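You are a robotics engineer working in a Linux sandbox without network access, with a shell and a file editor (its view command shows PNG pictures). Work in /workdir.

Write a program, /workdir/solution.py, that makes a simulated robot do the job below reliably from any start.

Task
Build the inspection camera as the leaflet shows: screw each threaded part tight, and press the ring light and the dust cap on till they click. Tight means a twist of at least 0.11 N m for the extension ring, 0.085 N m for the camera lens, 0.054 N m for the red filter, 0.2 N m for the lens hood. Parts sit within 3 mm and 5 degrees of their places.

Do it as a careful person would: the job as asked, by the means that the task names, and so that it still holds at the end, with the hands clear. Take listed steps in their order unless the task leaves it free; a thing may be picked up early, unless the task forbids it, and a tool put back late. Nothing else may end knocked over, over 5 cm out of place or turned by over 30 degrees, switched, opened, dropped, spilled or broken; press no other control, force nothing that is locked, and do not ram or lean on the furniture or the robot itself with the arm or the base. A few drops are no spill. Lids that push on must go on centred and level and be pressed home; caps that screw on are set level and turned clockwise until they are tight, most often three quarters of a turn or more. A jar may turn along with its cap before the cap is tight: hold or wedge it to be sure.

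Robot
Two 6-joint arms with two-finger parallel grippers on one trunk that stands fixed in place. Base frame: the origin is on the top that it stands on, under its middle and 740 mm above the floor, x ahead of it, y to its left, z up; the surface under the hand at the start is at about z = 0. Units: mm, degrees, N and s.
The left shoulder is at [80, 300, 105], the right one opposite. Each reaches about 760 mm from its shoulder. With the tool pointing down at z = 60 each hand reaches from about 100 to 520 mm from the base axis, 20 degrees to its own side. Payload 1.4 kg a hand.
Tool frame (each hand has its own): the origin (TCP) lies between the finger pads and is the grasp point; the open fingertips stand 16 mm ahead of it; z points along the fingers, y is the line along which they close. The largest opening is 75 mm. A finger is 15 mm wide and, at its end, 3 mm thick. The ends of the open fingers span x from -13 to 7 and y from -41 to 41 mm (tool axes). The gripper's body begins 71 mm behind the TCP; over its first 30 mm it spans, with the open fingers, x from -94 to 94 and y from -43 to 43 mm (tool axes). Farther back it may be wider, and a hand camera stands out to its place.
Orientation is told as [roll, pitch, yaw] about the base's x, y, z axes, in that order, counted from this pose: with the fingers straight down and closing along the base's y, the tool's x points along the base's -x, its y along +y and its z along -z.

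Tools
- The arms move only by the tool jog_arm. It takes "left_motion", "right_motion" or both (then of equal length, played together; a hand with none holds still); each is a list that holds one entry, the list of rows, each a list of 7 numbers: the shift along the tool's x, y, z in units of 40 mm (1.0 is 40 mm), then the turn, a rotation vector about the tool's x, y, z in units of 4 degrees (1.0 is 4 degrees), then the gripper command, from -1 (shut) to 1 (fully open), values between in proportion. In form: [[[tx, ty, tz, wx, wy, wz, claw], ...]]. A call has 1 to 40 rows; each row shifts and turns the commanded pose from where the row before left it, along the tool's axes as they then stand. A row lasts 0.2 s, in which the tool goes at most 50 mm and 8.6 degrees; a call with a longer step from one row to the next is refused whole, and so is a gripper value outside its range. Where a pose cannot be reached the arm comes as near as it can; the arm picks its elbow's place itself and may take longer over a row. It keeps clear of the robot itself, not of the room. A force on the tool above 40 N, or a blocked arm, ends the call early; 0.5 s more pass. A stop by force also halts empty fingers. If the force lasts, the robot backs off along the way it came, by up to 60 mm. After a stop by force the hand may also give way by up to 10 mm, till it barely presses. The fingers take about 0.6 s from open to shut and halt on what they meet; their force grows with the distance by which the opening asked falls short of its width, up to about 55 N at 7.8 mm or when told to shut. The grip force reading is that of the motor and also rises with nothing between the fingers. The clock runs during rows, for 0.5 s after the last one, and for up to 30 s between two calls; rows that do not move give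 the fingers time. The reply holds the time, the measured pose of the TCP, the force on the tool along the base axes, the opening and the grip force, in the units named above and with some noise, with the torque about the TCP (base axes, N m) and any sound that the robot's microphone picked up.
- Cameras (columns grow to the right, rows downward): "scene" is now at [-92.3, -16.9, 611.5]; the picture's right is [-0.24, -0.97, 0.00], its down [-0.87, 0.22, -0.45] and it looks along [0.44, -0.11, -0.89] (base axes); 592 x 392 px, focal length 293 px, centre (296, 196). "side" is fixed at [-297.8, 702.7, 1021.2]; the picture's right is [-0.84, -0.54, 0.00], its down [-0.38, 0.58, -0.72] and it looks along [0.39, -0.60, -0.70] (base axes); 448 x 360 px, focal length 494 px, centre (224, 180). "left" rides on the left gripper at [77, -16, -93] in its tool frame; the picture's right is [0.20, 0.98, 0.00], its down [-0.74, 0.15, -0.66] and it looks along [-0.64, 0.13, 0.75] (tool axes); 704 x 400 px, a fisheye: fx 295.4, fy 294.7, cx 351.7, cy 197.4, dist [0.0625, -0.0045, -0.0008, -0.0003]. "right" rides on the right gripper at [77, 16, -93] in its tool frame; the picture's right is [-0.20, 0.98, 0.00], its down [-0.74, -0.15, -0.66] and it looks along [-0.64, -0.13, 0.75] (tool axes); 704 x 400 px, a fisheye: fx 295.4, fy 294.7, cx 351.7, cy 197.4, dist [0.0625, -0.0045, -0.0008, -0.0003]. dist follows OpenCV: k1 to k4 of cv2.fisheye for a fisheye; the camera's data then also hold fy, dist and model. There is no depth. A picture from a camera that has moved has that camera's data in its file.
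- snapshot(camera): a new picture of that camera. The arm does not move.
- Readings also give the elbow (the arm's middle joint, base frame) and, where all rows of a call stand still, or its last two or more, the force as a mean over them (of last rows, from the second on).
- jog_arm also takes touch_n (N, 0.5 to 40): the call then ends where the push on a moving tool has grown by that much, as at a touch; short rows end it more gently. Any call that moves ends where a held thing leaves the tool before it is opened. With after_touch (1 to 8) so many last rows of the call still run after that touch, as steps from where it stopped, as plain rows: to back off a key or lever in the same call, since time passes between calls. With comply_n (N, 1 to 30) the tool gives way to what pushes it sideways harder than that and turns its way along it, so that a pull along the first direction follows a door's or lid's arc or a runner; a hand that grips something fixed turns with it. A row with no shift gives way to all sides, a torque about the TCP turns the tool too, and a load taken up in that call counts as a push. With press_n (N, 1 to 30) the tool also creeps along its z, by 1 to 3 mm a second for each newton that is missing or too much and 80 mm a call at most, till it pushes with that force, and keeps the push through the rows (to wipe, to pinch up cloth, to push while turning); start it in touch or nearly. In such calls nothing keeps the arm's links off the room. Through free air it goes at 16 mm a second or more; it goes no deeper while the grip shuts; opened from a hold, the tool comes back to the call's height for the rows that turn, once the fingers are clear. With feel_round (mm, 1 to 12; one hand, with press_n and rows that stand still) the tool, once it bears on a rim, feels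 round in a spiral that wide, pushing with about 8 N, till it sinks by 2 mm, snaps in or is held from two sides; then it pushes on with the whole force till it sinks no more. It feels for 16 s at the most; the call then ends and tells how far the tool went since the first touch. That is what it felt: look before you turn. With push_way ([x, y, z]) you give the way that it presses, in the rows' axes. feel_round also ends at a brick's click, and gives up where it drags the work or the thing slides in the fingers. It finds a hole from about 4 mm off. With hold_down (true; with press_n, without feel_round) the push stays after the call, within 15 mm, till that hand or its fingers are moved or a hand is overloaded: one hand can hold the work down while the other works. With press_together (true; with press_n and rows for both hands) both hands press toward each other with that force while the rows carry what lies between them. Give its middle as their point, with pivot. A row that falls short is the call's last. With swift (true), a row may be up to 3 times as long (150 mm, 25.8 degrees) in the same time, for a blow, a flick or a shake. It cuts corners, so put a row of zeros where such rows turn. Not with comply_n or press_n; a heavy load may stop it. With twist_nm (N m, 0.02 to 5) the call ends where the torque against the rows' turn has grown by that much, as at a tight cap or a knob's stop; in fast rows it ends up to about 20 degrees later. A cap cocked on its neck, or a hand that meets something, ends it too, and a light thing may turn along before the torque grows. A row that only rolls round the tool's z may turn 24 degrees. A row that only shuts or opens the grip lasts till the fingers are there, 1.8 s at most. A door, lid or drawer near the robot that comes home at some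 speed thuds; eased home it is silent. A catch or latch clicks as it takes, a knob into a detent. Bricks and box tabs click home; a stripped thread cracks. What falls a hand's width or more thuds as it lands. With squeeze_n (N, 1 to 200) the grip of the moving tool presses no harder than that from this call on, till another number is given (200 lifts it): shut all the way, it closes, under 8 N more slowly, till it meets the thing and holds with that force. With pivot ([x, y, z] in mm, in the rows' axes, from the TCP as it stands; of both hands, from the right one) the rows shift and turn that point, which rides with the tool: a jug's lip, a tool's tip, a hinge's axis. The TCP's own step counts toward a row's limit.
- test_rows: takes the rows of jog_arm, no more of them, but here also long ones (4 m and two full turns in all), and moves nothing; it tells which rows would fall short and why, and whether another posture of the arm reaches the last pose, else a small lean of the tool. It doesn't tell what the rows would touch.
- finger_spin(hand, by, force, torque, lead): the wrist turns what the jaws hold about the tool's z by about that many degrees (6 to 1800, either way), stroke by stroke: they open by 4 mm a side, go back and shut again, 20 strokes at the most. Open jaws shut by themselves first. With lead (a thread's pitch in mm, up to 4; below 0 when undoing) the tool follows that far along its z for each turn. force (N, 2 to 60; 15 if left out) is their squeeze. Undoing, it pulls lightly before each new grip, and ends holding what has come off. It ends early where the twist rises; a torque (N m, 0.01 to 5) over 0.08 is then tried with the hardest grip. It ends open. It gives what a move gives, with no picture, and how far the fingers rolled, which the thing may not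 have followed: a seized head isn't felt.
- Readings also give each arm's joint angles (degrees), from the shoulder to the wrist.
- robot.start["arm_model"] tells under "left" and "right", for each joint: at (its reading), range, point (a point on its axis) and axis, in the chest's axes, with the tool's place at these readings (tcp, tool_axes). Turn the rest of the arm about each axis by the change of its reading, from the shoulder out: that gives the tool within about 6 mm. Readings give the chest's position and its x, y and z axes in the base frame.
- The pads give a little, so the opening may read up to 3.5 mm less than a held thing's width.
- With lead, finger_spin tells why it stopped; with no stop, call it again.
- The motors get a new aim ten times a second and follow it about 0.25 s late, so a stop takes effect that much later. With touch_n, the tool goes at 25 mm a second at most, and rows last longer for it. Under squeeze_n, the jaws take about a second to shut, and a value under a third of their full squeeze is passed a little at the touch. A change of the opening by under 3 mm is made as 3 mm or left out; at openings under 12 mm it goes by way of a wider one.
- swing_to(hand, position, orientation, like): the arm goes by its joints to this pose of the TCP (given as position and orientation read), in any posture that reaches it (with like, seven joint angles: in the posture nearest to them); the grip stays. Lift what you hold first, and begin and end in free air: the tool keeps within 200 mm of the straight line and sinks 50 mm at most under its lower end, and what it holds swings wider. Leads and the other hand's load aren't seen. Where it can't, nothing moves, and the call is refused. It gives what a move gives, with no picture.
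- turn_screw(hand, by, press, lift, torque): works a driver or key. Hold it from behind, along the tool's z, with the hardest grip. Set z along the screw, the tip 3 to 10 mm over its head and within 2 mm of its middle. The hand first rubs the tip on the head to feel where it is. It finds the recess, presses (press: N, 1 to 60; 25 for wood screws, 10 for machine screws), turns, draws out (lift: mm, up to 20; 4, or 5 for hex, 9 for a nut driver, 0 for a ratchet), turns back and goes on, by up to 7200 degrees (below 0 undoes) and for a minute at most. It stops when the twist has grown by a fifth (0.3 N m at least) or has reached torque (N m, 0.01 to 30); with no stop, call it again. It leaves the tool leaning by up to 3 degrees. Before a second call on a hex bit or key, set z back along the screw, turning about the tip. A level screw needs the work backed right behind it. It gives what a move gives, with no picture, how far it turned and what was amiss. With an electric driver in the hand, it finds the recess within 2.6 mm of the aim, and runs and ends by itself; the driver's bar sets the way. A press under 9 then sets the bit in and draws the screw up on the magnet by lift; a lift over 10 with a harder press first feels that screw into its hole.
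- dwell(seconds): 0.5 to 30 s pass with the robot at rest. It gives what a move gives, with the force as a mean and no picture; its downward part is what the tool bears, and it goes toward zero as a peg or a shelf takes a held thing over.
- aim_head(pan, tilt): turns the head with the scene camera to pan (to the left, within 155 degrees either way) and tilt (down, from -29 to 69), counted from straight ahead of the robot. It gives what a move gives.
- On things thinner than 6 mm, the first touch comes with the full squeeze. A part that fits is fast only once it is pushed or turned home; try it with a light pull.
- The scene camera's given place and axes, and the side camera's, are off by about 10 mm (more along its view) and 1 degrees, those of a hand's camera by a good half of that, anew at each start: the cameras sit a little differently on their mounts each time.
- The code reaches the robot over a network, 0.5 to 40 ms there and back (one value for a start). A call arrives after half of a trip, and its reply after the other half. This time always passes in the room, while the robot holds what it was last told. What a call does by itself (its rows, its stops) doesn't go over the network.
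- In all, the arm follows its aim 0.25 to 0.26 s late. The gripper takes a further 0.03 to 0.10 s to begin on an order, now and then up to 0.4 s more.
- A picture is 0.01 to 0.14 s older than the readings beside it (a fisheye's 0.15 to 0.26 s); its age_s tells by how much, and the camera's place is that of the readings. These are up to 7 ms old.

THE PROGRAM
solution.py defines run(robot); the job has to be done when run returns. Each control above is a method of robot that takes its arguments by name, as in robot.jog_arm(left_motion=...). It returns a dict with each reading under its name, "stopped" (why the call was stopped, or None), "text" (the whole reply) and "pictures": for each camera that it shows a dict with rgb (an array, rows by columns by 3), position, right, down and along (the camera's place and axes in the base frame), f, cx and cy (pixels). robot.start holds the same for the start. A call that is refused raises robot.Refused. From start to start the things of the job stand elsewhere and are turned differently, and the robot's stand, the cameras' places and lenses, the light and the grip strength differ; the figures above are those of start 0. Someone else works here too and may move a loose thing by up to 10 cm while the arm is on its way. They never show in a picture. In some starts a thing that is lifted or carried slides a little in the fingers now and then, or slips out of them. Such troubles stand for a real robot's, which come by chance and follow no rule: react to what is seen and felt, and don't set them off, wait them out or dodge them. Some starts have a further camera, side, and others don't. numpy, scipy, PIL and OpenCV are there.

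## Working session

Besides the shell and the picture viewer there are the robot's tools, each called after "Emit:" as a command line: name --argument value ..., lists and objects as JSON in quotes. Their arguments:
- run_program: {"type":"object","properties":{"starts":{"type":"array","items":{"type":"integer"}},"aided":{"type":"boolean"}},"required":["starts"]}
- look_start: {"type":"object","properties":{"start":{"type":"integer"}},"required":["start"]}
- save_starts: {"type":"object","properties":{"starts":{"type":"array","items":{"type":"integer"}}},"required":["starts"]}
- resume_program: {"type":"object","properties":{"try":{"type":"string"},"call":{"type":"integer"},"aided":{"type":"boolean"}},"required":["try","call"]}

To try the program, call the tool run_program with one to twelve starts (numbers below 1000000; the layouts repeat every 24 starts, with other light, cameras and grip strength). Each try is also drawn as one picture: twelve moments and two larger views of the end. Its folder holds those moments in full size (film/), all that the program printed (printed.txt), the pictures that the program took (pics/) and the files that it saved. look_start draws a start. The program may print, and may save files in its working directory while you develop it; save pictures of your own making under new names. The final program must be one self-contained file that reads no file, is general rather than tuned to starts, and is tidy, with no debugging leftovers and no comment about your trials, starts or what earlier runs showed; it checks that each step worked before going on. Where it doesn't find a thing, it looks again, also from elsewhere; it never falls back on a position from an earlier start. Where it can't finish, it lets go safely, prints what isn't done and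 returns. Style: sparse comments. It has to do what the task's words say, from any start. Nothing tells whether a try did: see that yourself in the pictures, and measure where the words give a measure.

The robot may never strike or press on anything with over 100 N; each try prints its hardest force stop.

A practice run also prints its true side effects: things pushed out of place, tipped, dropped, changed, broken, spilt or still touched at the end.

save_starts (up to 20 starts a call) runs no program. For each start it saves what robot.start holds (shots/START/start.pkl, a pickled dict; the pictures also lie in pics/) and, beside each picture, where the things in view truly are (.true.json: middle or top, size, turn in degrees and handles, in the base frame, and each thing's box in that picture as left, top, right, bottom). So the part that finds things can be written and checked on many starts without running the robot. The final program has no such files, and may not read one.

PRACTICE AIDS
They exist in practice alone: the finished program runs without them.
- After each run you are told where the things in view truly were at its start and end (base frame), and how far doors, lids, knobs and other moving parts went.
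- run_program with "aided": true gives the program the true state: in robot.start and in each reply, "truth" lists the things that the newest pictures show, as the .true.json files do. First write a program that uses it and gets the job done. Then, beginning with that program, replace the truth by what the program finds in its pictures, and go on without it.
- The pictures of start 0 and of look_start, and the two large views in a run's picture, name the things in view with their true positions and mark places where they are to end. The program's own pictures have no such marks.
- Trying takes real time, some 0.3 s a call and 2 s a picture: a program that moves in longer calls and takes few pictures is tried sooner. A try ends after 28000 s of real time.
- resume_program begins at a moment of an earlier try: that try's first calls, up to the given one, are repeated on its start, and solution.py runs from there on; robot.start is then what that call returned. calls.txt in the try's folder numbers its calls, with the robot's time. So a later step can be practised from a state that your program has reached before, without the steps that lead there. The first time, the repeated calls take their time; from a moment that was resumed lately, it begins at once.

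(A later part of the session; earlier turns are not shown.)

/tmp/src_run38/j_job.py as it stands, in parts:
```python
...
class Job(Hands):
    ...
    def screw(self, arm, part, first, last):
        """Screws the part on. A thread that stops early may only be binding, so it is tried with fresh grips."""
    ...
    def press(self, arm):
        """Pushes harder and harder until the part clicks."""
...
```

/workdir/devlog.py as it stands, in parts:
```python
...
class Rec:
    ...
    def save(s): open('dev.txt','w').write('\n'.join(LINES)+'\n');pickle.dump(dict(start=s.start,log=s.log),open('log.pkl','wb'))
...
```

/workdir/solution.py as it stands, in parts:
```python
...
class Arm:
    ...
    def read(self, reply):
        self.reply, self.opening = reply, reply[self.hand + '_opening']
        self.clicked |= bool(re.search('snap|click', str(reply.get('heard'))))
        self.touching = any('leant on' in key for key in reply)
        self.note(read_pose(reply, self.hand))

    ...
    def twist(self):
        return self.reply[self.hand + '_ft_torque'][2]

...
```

Emit:
run_program --starts '[1000,1001,1002,1003,1004,1005,1006,1007,1008,1009,1010,1011]' --aided false

```text
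start 1000: the program ran to its end; ended at 1082 s after 579 calls; force stops 0; side effects: none; picture: runs/039_start1000/film.png
truly, at the start (base frame, mm): camera body middle [251.0, 66.0, 24.0], turned -126.0 degrees; diffuser ring middle [291.0, -253.0, 6.0], turned 94.0 degrees; extension ring middle [154.0, 198.0, 8.0], turned 148.0 degrees; camera lens middle [299.0, -105.0, 19.0], turned 66.0 degrees; red filter middle [349.0, -9.0, 6.0], turned 45.0 degrees; ring light middle [158.0, -182.0, 29.0], turned -166.0 degrees; lens hood middle [60.0, -84.0, 11.0], turned 172.0 degrees; dust cap middle [269.0, 262.0, 10.0], turned 58.0 degrees; leaflet middle [531.0, -122.0, 133.0], turned -92.0 degrees
truly, at the end (base frame, mm): camera body middle [191.0, 13.0, 24.0], turned -144.0 degrees; diffuser ring middle [189.0, 17.0, 100.0], turned 86.0 degrees; extension ring middle [189.0, 17.0, 52.0], turned 50.0 degrees; camera lens middle [189.0, 17.0, 75.0], turned 15.0 degrees; red filter middle [189.0, 17.0, 97.0], turned 16.0 degrees; ring light middle [189.0, 17.0, 71.0], turned -21.0 degrees; lens hood middle [189.0, 17.0, 104.0], turned -56.0 degrees; dust cap middle [189.0, 17.0, 120.0], turned 1.0 degrees; leaflet middle [531.0, -122.0, 133.0], turned -92.0 degrees
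The camera is built.

start 1001: the program ran to its end; ended at 1055 s after 575 calls; force stops 0; side effects: none; picture: runs/039_start1001/film.png
truly, at the start (base frame, mm): camera body middle [283.0, -20.0, 24.0], turned 150.0 degrees; diffuser ring middle [208.0, -261.0, 6.0], turned -109.0 degrees; extension ring middle [128.0, -67.0, 8.0], turned -32.0 degrees; camera lens middle [172.0, -134.0, 19.0], turned -33.0 degrees; red filter middle [362.0, -116.0, 6.0], turned 115.0 degrees; ring light middle [293.0, -204.0, 29.0], turned -49.0 degrees; lens hood middle [326.0, -310.0, 11.0], turned 102.0 degrees; dust cap middle [159.0, 0.0, 10.0], turned 176.0 degrees; leaflet middle [563.0, -65.0, 133.0], turned -92.0 degrees
truly, at the end (base frame, mm): camera body middle [259.0, -7.0, 24.0], turned 128.0 degrees; diffuser ring middle [263.0, -4.0, 100.0], turned -151.0 degrees; extension ring middle [262.0, -4.0, 52.0], turned -85.0 degrees; camera lens middle [262.0, -4.0, 75.0], turned -125.0 degrees; red filter middle [262.0, -4.0, 97.0], turned 75.0 degrees; ring light middle [263.0, -4.0, 71.0], turned -79.0 degrees; lens hood middle [263.0, -4.0, 104.0], turned 120.0 degrees; dust cap middle [263.0, -4.0, 120.0], turned 161.0 degrees
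The camera is built.

start 1002: the program ran to its end; ended at 1024 s after 550 calls; force stops 0; side effects: none; picture: runs/039_start1002/film.png
truly, at the start (base frame, mm): camera body middle [128.0, -118.0, 24.0], turned 160.0 degrees; diffuser ring middle [177.0, 70.0, 6.0], turned 105.0 degrees; extension ring middle [219.0, -82.0, 8.0], turned 85.0 degrees; camera lens middle [274.0, 303.0, 19.0], turned -44.0 degrees; red filter middle [245.0, 73.0, 6.0], turned 111.0 degrees; ring light middle [51.0, 131.0, 29.0], turned 71.0 degrees; lens hood middle [322.0, 64.0, 11.0], turned 62.0 degrees; dust cap middle [394.0, 343.0, 10.0], turned -71.0 degrees; leaflet middle [516.0, 36.0, 133.0], turned -87.0 degrees
truly, at the end (base frame, mm): camera body middle [183.0, -21.0, 24.0], turned 27.0 degrees; diffuser ring middle [185.0, -25.0, 100.0], turned 43.0 degrees; extension ring middle [185.0, -25.0, 52.0], turned 148.0 degrees; camera lens middle [185.0, -25.0, 75.0], turned 151.0 degrees; red filter middle [185.0, -25.0, 97.0], turned 92.0 degrees; ring light middle [185.0, -25.0, 71.0], turned 107.0 degrees; lens hood middle [185.0, -25.0, 104.0], turned 8.0 degrees; dust cap middle [185.0, -25.0, 120.0], turned 86.0 degrees
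The camera is built.

start 1003: the program ran to its end; ended at 1094 s after 606 calls; force stops 0; side effects: none; picture: runs/039_start1003/film.png
truly, at the start (base frame, mm): camera body middle [281.0, 163.0, 24.0], turned 79.0 degrees; diffuser ring middle [321.0, -91.0, 6.0], turned -105.0 degrees; extension ring middle [116.0, -184.0, 8.0], turned 144.0 degrees; camera lens middle [186.0, 187.0, 19.0], turned -63.0 degrees; red filter middle [372.0, -22.0, 6.0], turned 5.0 degrees; ring light middle [153.0, 10.0, 29.0], turned 162.0 degrees; lens hood middle [286.0, 2.0, 11.0], turned 63.0 degrees; dust cap middle [377.0, 116.0, 10.0], turned 137.0 degrees; leaflet middle [587.0, -84.0, 133.0], turned -90.0 degrees
truly, at the end (base frame, mm): camera body middle [302.0, 173.0, 24.0], turned -34.0 degrees; diffuser ring middle [300.0, 170.0, 100.0], turned -144.0 degrees; extension ring middle [300.0, 170.0, 52.0], turned -121.0 degrees; camera lens middle [300.0, 170.0, 75.0], turned -173.0 degrees; red filter middle [300.0, 170.0, 97.0], turned -33.0 degrees; ring light middle [300.0, 170.0, 71.0], turned -166.0 degrees; lens hood middle [300.0, 170.0, 104.0], turned 50.0 degrees; dust cap middle [300.0, 170.0, 120.0], turned 67.0 degrees
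Setback: the lens hood is not where it was
The camera is built.

start 1004: the program ran to its end; ended at 1141 s after 661 calls; force stops 0; side effects: none; picture: runs/039_start1004/film.png
truly, at the start (base frame, mm): camera body middle [295.0, -55.0, 24.0], turned 94.0 degrees; diffuser ring middle [181.0, -323.0, 6.0], turned 16.0 degrees; extension ring middle [376.0, -100.0, 8.0], turned 173.0 degrees; camera lens middle [147.0, 164.0, 19.0], turned -153.0 degrees; red filter middle [408.0, 63.0, 6.0], turned 29.0 degrees; ring light middle [294.0, 123.0, 29.0], turned -52.0 degrees; lens hood middle [170.0, -59.0, 11.0], turned 163.0 degrees; dust cap middle [185.0, 281.0, 10.0], turned -67.0 degrees; leaflet middle [564.0, -124.0, 133.0], turned -89.0 degrees
truly, at the end (base frame, mm): camera body middle [191.0, 29.0, 24.0], turned -17.0 degrees; diffuser ring middle [190.0, 25.0, 100.0], turned 69.0 degrees; extension ring middle [190.0, 25.0, 52.0], turned 113.0 degrees; camera lens middle [190.0, 25.0, 75.0], turned 143.0 degrees; red filter middle [190.0, 25.0, 97.0], turned -64.0 degrees; ring light middle [190.0, 25.0, 71.0], turned -38.0 degrees; lens hood middle [190.0, 25.0, 104.0], turned -150.0 degrees; dust cap middle [190.0, 25.0, 120.0], turned -178.0 degrees
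Setback: the ring light is not where it was
The camera is built.

start 1005: the program ran to its end; ended at 1088 s after 585 calls; force stops 0; side effects: none; picture: runs/039_start1005/film.png
truly, at the start (base frame, mm): camera body middle [232.0, -71.0, 24.0], turned 64.0 degrees; diffuser ring middle [287.0, 79.0, 6.0], turned -124.0 degrees; extension ring middle [348.0, 9.0, 8.0], turned 17.0 degrees; camera lens middle [309.0, 227.0, 19.0], turned -20.0 degrees; red filter middle [400.0, 296.0, 6.0], turned -168.0 degrees; ring light middle [362.0, -85.0, 29.0], turned 25.0 degrees; lens hood middle [82.0, 93.0, 11.0], turned -149.0 degrees; dust cap middle [189.0, 89.0, 10.0], turned -19.0 degrees; leaflet middle [555.0, 153.0, 133.0], turned -96.0 degrees
truly, at the end (base frame, mm): camera body middle [245.0, -57.0, 24.0], turned -31.0 degrees; diffuser ring middle [243.0, -61.0, 100.0], turned 148.0 degrees; extension ring middle [243.0, -61.0, 52.0], turned -72.0 degrees; camera lens middle [243.0, -61.0, 75.0], turned -156.0 degrees; red filter middle [243.0, -61.0, 97.0], turned 68.0 degrees; ring light middle [243.0, -61.0, 71.0], turned 16.0 degrees; lens hood middle [243.0, -61.0, 104.0], turned -16.0 degrees; dust cap middle [243.0, -61.0, 120.0], turned -110.0 degrees; leaflet middle [555.0, 153.0, 133.0], turned -96.0 degrees
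The camera is built.

start 1006: the program ran to its end; ended at 1155 s after 633 calls; force stops 0; side effects: none; picture: runs/039_start1006/film.png
truly, at the start (base frame, mm): camera body middle [280.0, 201.0, 24.0], turned -19.0 degrees; diffuser ring middle [351.0, -313.0, 6.0], turned 173.0 degrees; extension ring middle [294.0, 29.0, 8.0], turned -114.0 degrees; camera lens middle [408.0, -116.0, 19.0], turned -143.0 degrees; red filter middle [237.0, -14.0, 6.0], turned -74.0 degrees; ring light middle [313.0, -127.0, 29.0], turned -162.0 degrees; lens hood middle [234.0, -245.0, 11.0], turned 146.0 degrees; dust cap middle [379.0, 83.0, 10.0], turned -155.0 degrees; leaflet middle [568.0, -133.0, 133.0], turned -86.0 degrees
truly, at the end (base frame, mm): camera body middle [139.0, 37.0, 24.0], turned 109.0 degrees; diffuser ring middle [143.0, 38.0, 100.0], turned -174.0 degrees; extension ring middle [144.0, 39.0, 52.0], turned 50.0 degrees; camera lens middle [144.0, 39.0, 75.0], turned -169.0 degrees; red filter middle [144.0, 39.0, 97.0], turned -136.0 degrees; ring light middle [144.0, 39.0, 71.0], turned 85.0 degrees; lens hood middle [144.0, 39.0, 104.0], turned 178.0 degrees; dust cap middle [144.0, 39.0, 120.0], turned 95.0 degrees
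Setback: the camera lens is not where it was
The camera is built.

start 1007: the program ran to its end; ended at 1085 s after 583 calls; force stops 0; side effects: none; picture: runs/039_start1007/film.png
truly, at the start (base frame, mm): camera body middle [393.0, -154.0, 24.0], turned -112.0 degrees; diffuser ring middle [253.0, 99.0, 6.0], turned 121.0 degrees; extension ring middle [256.0, 189.0, 8.0], turned 145.0 degrees; camera lens middle [90.0, 12.0, 19.0], turned -170.0 degrees; red filter middle [280.0, -8.0, 6.0], turned -89.0 degrees; ring light middle [292.0, -234.0, 29.0], turned -49.0 degrees; lens hood middle [208.0, -135.0, 11.0], turned -141.0 degrees; dust cap middle [328.0, 199.0, 10.0], turned 171.0 degrees; leaflet middle [591.0, 44.0, 133.0], turned -90.0 degrees
truly, at the end (base frame, mm): camera body middle [189.0, -25.0, 24.0], turned -29.0 degrees; diffuser ring middle [187.0, -29.0, 100.0], turned 12.0 degrees; extension ring middle [187.0, -29.0, 52.0], turned 0.0 degrees; camera lens middle [187.0, -29.0, 75.0], turned -155.0 degrees; red filter middle [187.0, -29.0, 97.0], turned -110.0 degrees; ring light middle [187.0, -29.0, 71.0], turned -63.0 degrees; lens hood middle [187.0, -29.0, 104.0], turned -165.0 degrees; dust cap middle [187.0, -29.0, 120.0], turned 51.0 degrees
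Setback: the camera body is not where it was
The camera is built.

start 1008: the program ran to its end; ended at 1172 s after 651 calls; force stops 0; side effects: none; picture: runs/039_start1008/film.png
truly, at the start (base frame, mm): camera body middle [89.0, -106.0, 24.0], turned 114.0 degrees; diffuser ring middle [378.0, -255.0, 6.0], turned 76.0 degrees; extension ring middle [168.0, 156.0, 8.0], turned 165.0 degrees; camera lens middle [395.0, -145.0, 19.0], turned 46.0 degrees; red filter middle [291.0, 92.0, 6.0], turned -101.0 degrees; ring light middle [376.0, -381.0, 29.0], turned 28.0 degrees; lens hood middle [325.0, -163.0, 11.0], turned -89.0 degrees; dust cap middle [263.0, 14.0, 10.0], turned -123.0 degrees; leaflet middle [571.0, -112.0, 133.0], turned -89.0 degrees
truly, at the end (base frame, mm): camera body middle [176.0, -22.0, 24.0], turned 70.0 degrees; diffuser ring middle [180.0, -24.0, 100.0], turned 66.0 degrees; extension ring middle [180.0, -24.0, 52.0], turned 51.0 degrees; camera lens middle [180.0, -24.0, 75.0], turned 82.0 degrees; red filter middle [180.0, -24.0, 97.0], turned -165.0 degrees; ring light middle [180.0, -24.0, 71.0], turned 28.0 degrees; lens hood middle [180.0, -24.0, 104.0], turned -77.0 degrees; dust cap middle [180.0, -24.0, 120.0], turned -149.0 degrees; leaflet middle [571.0, -112.0, 133.0], turned -89.0 degrees
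Setback: the camera body is not where it was
Setback: the ring light has slipped out of the fingers
The camera is built.

start 1009: the program ran to its end; ended at 1100 s after 577 calls; force stops 0; side effects: none; picture: runs/039_start1009/film.png
truly, at the start (base frame, mm): camera body middle [252.0, 6.0, 24.0], turned -109.0 degrees; diffuser ring middle [368.0, -150.0, 6.0], turned 34.0 degrees; extension ring middle [173.0, 75.0, 8.0], turned -133.0 degrees; camera lens middle [377.0, -34.0, 19.0], turned 10.0 degrees; red filter middle [260.0, 250.0, 6.0], turned -70.0 degrees; ring light middle [256.0, 96.0, 29.0], turned -53.0 degrees; lens hood middle [256.0, -167.0, 11.0], turned -143.0 degrees; dust cap middle [388.0, 105.0, 10.0], turned -41.0 degrees; leaflet middle [564.0, -11.0, 133.0], turned -88.0 degrees
truly, at the end (base frame, mm): camera body middle [226.0, 6.0, 24.0], turned -113.0 degrees; diffuser ring middle [221.0, 8.0, 100.0], turned -3.0 degrees; extension ring middle [221.0, 8.0, 52.0], turned -123.0 degrees; camera lens middle [221.0, 8.0, 75.0], turned -96.0 degrees; red filter middle [221.0, 8.0, 97.0], turned 170.0 degrees; ring light middle [221.0, 8.0, 71.0], turned -85.0 degrees; lens hood middle [221.0, 8.0, 104.0], turned -155.0 degrees; dust cap middle [221.0, 8.0, 120.0], turned -143.0 degrees
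The camera is built.

start 1010: the program ran to its end; ended at 961 s after 527 calls; force stops 0; side effects: none; picture: runs/039_start1010/film.png
truly, at the start (base frame, mm): camera body middle [389.0, -68.0, 24.0], turned -180.0 degrees; diffuser ring middle [209.0, -95.0, 6.0], turned 96.0 degrees; extension ring middle [249.0, -170.0, 8.0], turned -155.0 degrees; camera lens middle [167.0, 43.0, 19.0], turned 43.0 degrees; red filter middle [319.0, -12.0, 6.0], turned -99.0 degrees; ring light middle [126.0, -141.0, 29.0], turned -82.0 degrees; lens hood middle [298.0, -253.0, 11.0], turned -105.0 degrees; dust cap middle [321.0, 98.0, 10.0], turned 137.0 degrees; leaflet middle [571.0, -121.0, 133.0], turned -86.0 degrees
truly, at the end (base frame, mm): camera body middle [344.0, -107.0, 24.0], turned 105.0 degrees; diffuser ring middle [348.0, -105.0, 100.0], turned -11.0 degrees; extension ring middle [348.0, -106.0, 52.0], turned 86.0 degrees; camera lens middle [348.0, -106.0, 75.0], turned -98.0 degrees; red filter middle [348.0, -106.0, 97.0], turned 174.0 degrees; ring light middle [348.0, -106.0, 71.0], turned -134.0 degrees; lens hood middle [348.0, -106.0, 104.0], turned -134.0 degrees; dust cap middle [348.0, -106.0, 120.0], turned 43.0 degrees
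The camera is built.

start 1011: the program ran to its end; ended at 1206 s after 661 calls; force stops 0; side effects: none; picture: runs/039_start1011/film.png
truly, at the start (base frame, mm): camera body middle [147.0, -59.0, 24.0], turned -84.0 degrees; diffuser ring middle [337.0, -222.0, 6.0], turned -43.0 degrees; extension ring middle [353.0, 204.0, 8.0], turned -16.0 degrees; camera lens middle [223.0, 209.0, 19.0], turned 4.0 degrees; red filter middle [159.0, 214.0, 6.0], turned -178.0 degrees; ring light middle [333.0, -85.0, 29.0], turned -64.0 degrees; lens hood middle [223.0, 94.0, 11.0], turned -133.0 degrees; dust cap middle [225.0, 1.0, 10.0], turned 90.0 degrees; leaflet middle [526.0, 46.0, 133.0], turned -90.0 degrees
truly, at the end (base frame, mm): camera body middle [165.0, 22.0, 24.0], turned 137.0 degrees; diffuser ring middle [168.0, 26.0, 100.0], turned -65.0 degrees; extension ring middle [168.0, 26.0, 52.0], turned 88.0 degrees; camera lens middle [168.0, 26.0, 75.0], turned -142.0 degrees; red filter middle [168.0, 26.0, 97.0], turned 89.0 degrees; ring light middle [168.0, 26.0, 71.0], turned -126.0 degrees; lens hood middle [168.0, 26.0, 104.0], turned -116.0 degrees; dust cap middle [168.0, 26.0, 120.0], turned 65.0 degrees
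The camera is built.
```

```bash
cd /workdir && cp solution.py /tmp/final_v2.py && ls runs/039_start1008 && wc -l runs/039_start1008/calls.txt && sed -n 200,215p runs/039_start1008/calls.txt | cut -c1-400; grep -il -E "click|snap|thud|crack" runs/039_start10*/*.txt; cat sm.sh; cat e9.py
```

```text
calls.txt
film
film.png
pics
printed.txt
solution.py
651 runs/039_start1008/calls.txt
200 346.8 s jog_arm
201 349.7 s jog_arm
202 352.4 s jog_arm
203 352.4 s snapshot
204 353.7 s jog_arm
205 357.6 s jog_arm
206 361.3 s jog_arm
207 362.2 s jog_arm
208 363.3 s jog_arm
209 370.1 s jog_arm
210 370.8 s swing_to
211 370.8 s snapshot
212 372.4 s jog_arm
213 373.5 s jog_arm
214 377.4 s jog_arm
215 381.3 s jog_arm
runs/039_start1000/calls.txt
runs/039_start1001/calls.txt
runs/039_start1002/calls.txt
runs/039_start1003/calls.txt
runs/039_start1004/calls.txt
runs/039_start1005/calls.txt
runs/039_start1006/calls.txt
runs/039_start1007/calls.txt
runs/039_start1008/calls.txt
runs/039_start1009/calls.txt
runs/039_start1010/calls.txt
runs/039_start1011/calls.txt
#!/bin/bash
# sm.sh RUN : short summary
for d in /workdir/runs/$(printf %03d $1)_start${2:-*}; do echo "== ${d##*/} tight: $(grep 'tight after' $d/dev.txt | awk '{printf "%d ",$4}') meas: $(grep "[0-9] measured" $d/dev.txt | sed 's/.* \([01]\.[0-9]*\) \[.*/\1/' | tr '\n' ' ') unsettled $(grep -c unsettled $d/dev.txt) short $(grep -cE "tested [0-9]+ [0-9]+ [a-z]" $d/dev.txt) carried $(grep carried $d/dev.txt | awk '{printf "%s ",substr($3 $4,1,3) substr($4,1,2)}')"; grep -E 'TROUBLE|again|GONE|CRASH|REFUSED|bad grip|resync|  !|Error' $d/dev.txt | grep -vE "snap|click" | sed 's/; the commanded pose.*//' | cut -c1-${W:-140}; done
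def main(robot):
    job=Job(robot);job.build()
    robot.snapshot(camera='scene');log('END',tru(*PARTS))
```

View /workdir/runs/039_start1008/film.png

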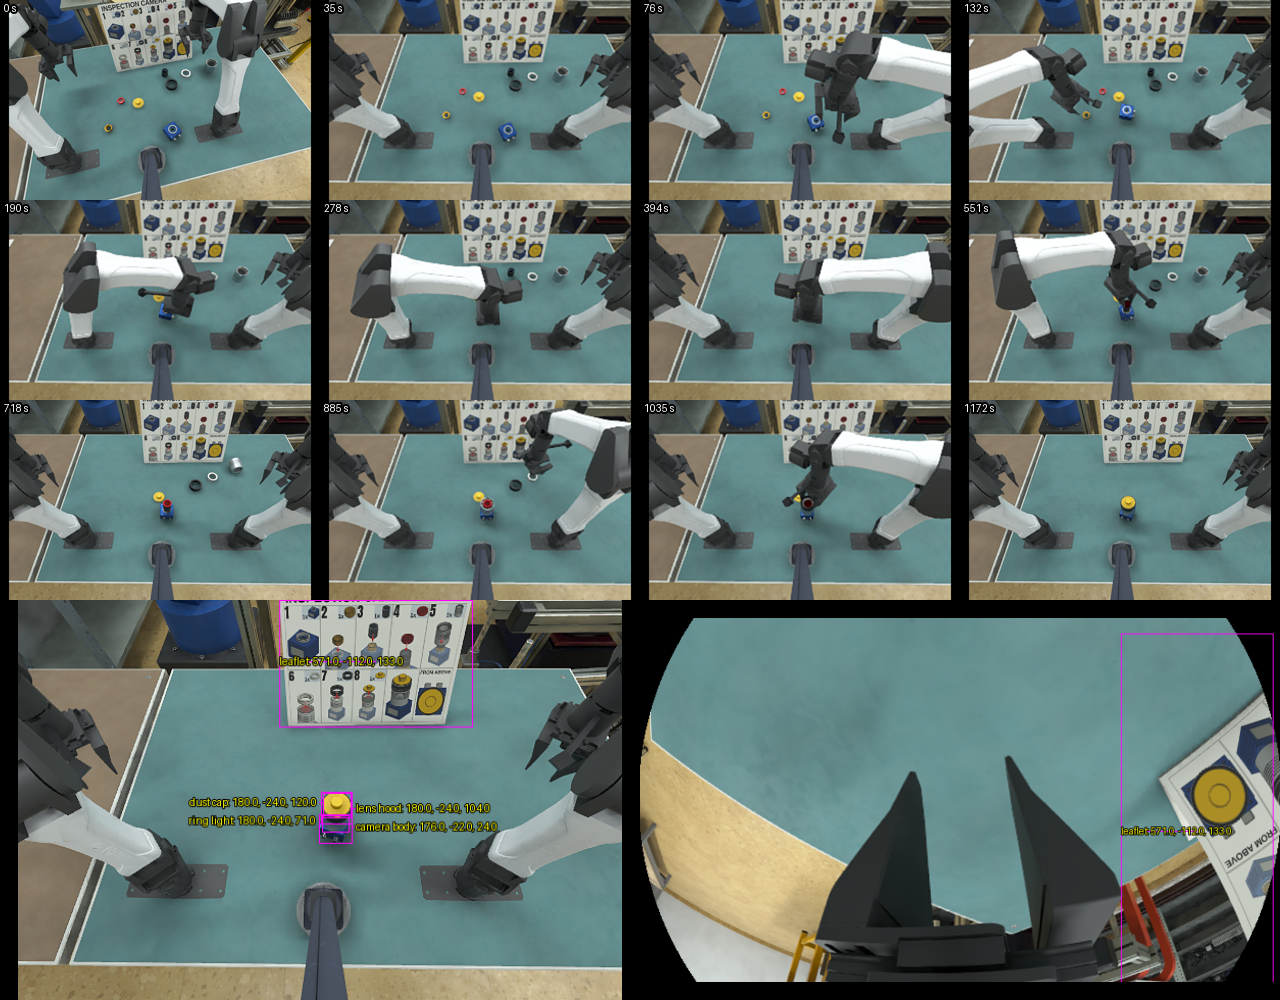

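```bash
cd /workdir && for d in runs/039_start10*; do echo "== $d"; grep -vE "s (jog_arm|snapshot|swing_to|test_rows|aim_head)$" $d/calls.txt | cut -c1-200; done; cmp solution.py runs/039_start1008/solution.py && echo same
python3 - <<'E'
from PIL import Image
import glob
ims=[Image.open(f).crop((0,600,640,1000)).resize((480,300)) for f in sorted(glob.glob('/workdir/runs/039_start10*/film.png'))]
M=Image.new('RGB',(480*3,300*4))
for k,i in enumerate(ims): M.paste(i,(480*(k%3),300*(k//3)))
M.save('/workdir/v/ends39.png')
E
```

```text
== runs/039_start1000
== runs/039_start1001
== runs/039_start1002
== runs/039_start1003
== runs/039_start1004
== runs/039_start1005
== runs/039_start1006
== runs/039_start1007
== runs/039_start1008
== runs/039_start1009
== runs/039_start1010
== runs/039_start1011
same
```

View /workdir/v/ends39.png

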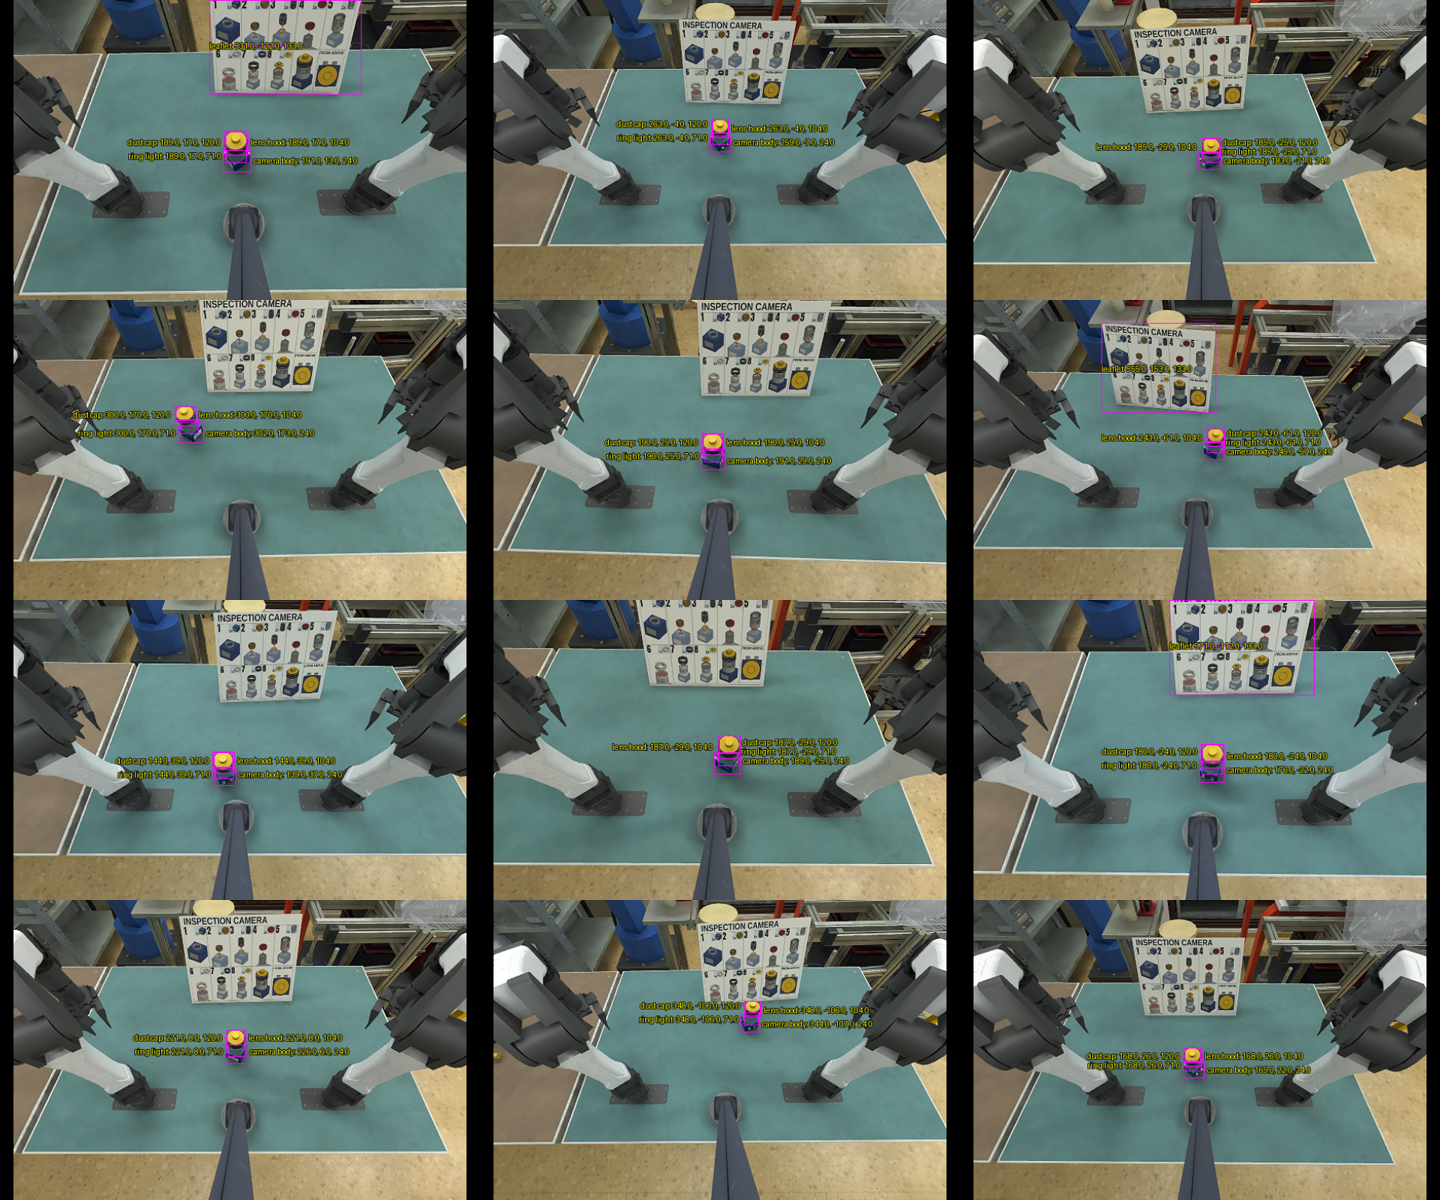

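```bash
cd /workdir && grep -n "def fasten" -A 32 src/*.py | cut -c1-170; grep -n "def screw" -A 20 src/*.py | cut -c1-170; cat final.py | head -60
```

```text
src/j_job.py:183:    def fasten(self, arm, part, first, last):
src/j_job.py-184-        if part is LIGHT:
src/j_job.py-185-            self.regrip(arm, part, arm.stance()[0])
src/j_job.py-186-        else:
src/j_job.py-187-            self.shut_on(arm, part)
src/j_job.py-188-        if part.twist:
src/j_job.py-189-            self.screw(arm, part, first, last)
src/j_job.py-190-        elif part.clicks:
src/j_job.py-191-            self.press(arm)
src/j_job.py-192-        else:
src/j_job.py-193-            arm.turn(arm.tool(), self.place_of(BODY), min(20, arm.stance()[0] - last), 4, 6)
src/j_job.py-194-        st(self, arm, part, 'done')
src/j_job.py-195-        self.stack[part] = part.seat
src/j_job.py-196-        self.let_go(arm, part)
src/j_job.py-197-        self.belief.loosen(BODY, JOSTLE)
src/j_job.py-198-        self.confirm(arm, part, felt=part.twist or part.clicks and arm.clicked)
src/j_job.py-199-
src/j_job.py-200-    def confirm(self, arm, part, felt):
src/j_job.py-201-        """Looks whether the part sits in its place; one that was felt or heard to go home needs less proof."""
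src/j_job.py-202-        off, seated = self.measure(arm, part), felt
src/j_job.py-203-        log('MOUNTED', tru(part, BODY))
src/j_job.py-204-        if off is not None and not (felt and self.setbacks > 2):
src/j_job.py-205-            seated = length(off[:2]) < 2.5 and off[2] < (3 if felt else 2.5 - part.clicks) and length(off[3:5]) < 5
src/j_job.py-206-        if not seated:
src/j_job.py-207-            raise Lost(part, 'does not sit in its place')
src/j_job.py-208-        self.todo.remove(part)
src/j_job.py-209-
src/j_job.py-210-    def seek_on_camera(self, arm, part, roll):
src/j_job.py-211-        """A part that got away may have stayed on the camera."""
src/j_job.py-212-        self.travel(arm, arm.raised(arm.pointing(self.place_of(BODY) + (self.top() + 25) * UP, roll), 35))
src/j_job.py-213-        off, self.offered = self.measure(arm, part), None
src/j_job.py-214-        if off is None:
src/j_job.py-215-            return self.upset.add(part)
src/j_job.py:120:    def screw(self, arm, part, first, last):
src/j_job.py-121-        """Screws the part on. A thread that stops early may only be binding, so it is tried with fresh grips."""
src/j_job.py-122-        T, stops = arm.tool(), 0
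src/j_job.py-123-        while True:
src/j_job.py-124-            before = self.turned
src/j_job.py-125-            T = self.turn_till_tight(arm, part, T, first, last)
src/j_job.py-126-            stops = 1 if self.turned > before + 30 else stops + 1
src/j_job.py-127-            log('tight after', self.turned)
src/j_job.py-128-            if self.turned > THREAD or stops == 3:
src/j_job.py-129-                break
src/j_job.py-130-            T = self.regrip(arm, part, max(last + 60, first - 45 * stops))
src/j_job.py-131-        if self.turned < 0.6 * THREAD and self.setbacks < 3:
src/j_job.py-132-            arm.turn(T, self.place_of(BODY), arm.stance(T)[0] - first, 4, EASY_PUSH)
src/j_job.py-133-            raise Lost(part, 'has jammed on its thread')
src/j_job.py-134-
src/j_job.py-135-    def turn_till_tight(self, arm, part, T, first, last):
src/j_job.py-136-        """Turns stroke by stroke until the part twice takes well over the twist asked; the push holds the body."""
src/j_job.py-137-        wanted, push, tight = max(0.24, 1.65 * part.twist), EASY_PUSH, 0
src/j_job.py-138-        for _ in range(70):
src/j_job.py-139-            dragged = length((arm.tool() - T)[:2, 3]) > 10
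src/j_job.py-140-            if arm.stance(T)[0] - last < 12 or dragged:
import ast,glob,re,builtins
s=''.join(open(f).read() for f in sorted(glob.glob('/workdir/src/[a-z]_*.py')))
drop=set()
for n in ast.walk(ast.parse(s)):
    if isinstance(n,ast.Expr) and isinstance(n.value,ast.Call) and getattr(n.value.func,'id','') in('log','log_fit','st'): drop|=set(range(n.lineno,n.end_lineno+1))
s=''.join(l.rstrip()+'\n' for i,l in enumerate(s.splitlines(),1) if i not in drop and not l.rstrip().endswith('# DEV'))
s=re.sub(r'\n+(# -{20})',r'\n\n\n\1',s)
s=s.replace('taken = self.belief.observe(expected, keys, fit.pose, fit.information / 2, 60)','self.belief.observe(expected, keys, fit.pose, fit.information / 2, 60)')
s+='\n\ndef run(robot):\n    Job(robot).build()\n'
t=ast.parse(s);open('/workdir/solution.py','w').write(s)
names=[n for n in ast.walk(t)]
used={n.id for n in names if isinstance(n,ast.Name) and isinstance(n.ctx,ast.Load)}|{n.attr for n in names if isinstance(n,ast.Attribute) and isinstance(n.ctx,ast.Load)}
made={n.id for n in names if isinstance(n,ast.Name) and isinstance(n.ctx,ast.Store)}|{n.name for n in names if isinstance(n,(ast.FunctionDef,ast.ClassDef,ast.ExceptHandler))}|{(a.asname or a.name) for n in names if isinstance(n,(ast.Import,ast.ImportFrom)) for a in n.names}|{n.arg for n in names if isinstance(n,ast.arg)}
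attrs={n.attr for n in names if isinstance(n,ast.Attribute) and isinstance(n.ctx,ast.Store)}
print('lines',s.count('\n'),'longest',max(map(len,s.splitlines())),'over 120:',sum(len(l)>120 for l in s.splitlines()))
print('unused',sorted(str(x) for x in (made|attrs)-used))
print('undefined',{n.id for n in names if isinstance(n,ast.Name) and isinstance(n.ctx,ast.Load)}-made-set(dir(builtins)))
for f in names:
    if isinstance(f,ast.FunctionDef):
        sub=list(ast.walk(f));l={n.id for n in sub if isinstance(n,ast.Name) and isinstance(n.ctx,ast.Load)}
        u=({n.id for n in sub if isinstance(n,ast.Name) and isinstance(n.ctx,ast.Store)}|{a.arg for a in f.args.args})-l-{'_','self'}
        if u: print(' ',f.name,'never reads',u)
```

```bash
cd /workdir && python3 - <<'E'
p='src/j_job.py';s=open(p).read()
s=s.replace("""            self.screw(arm, part, first, last)
        elif part.clicks:
            self.press(arm)
""","""            self.screw(arm, part, first, last)
            print(f'Tight: {part.name}, at {arm.twist():.2f} N m')
        elif part.clicks:
            self.press(arm)
            print('Clicked:' if arm.clicked else 'No click heard:', part.name)
""")
open(p,'w').write(s)
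E
python3 final.py && diff solution.py /tmp/final_v2.py; cp solution.py /tmp/final_v3.py
```

```text
lines 1850 longest 120 over 120: 0
unused ['_', '__post_init__', 'run']
undefined set()
1721d1720
<             print(f'Tight: {part.name}, at {arm.twist():.2f} N m')
1724d1722
<             print('Clicked:' if arm.clicked else 'No click heard:', part.name)
```

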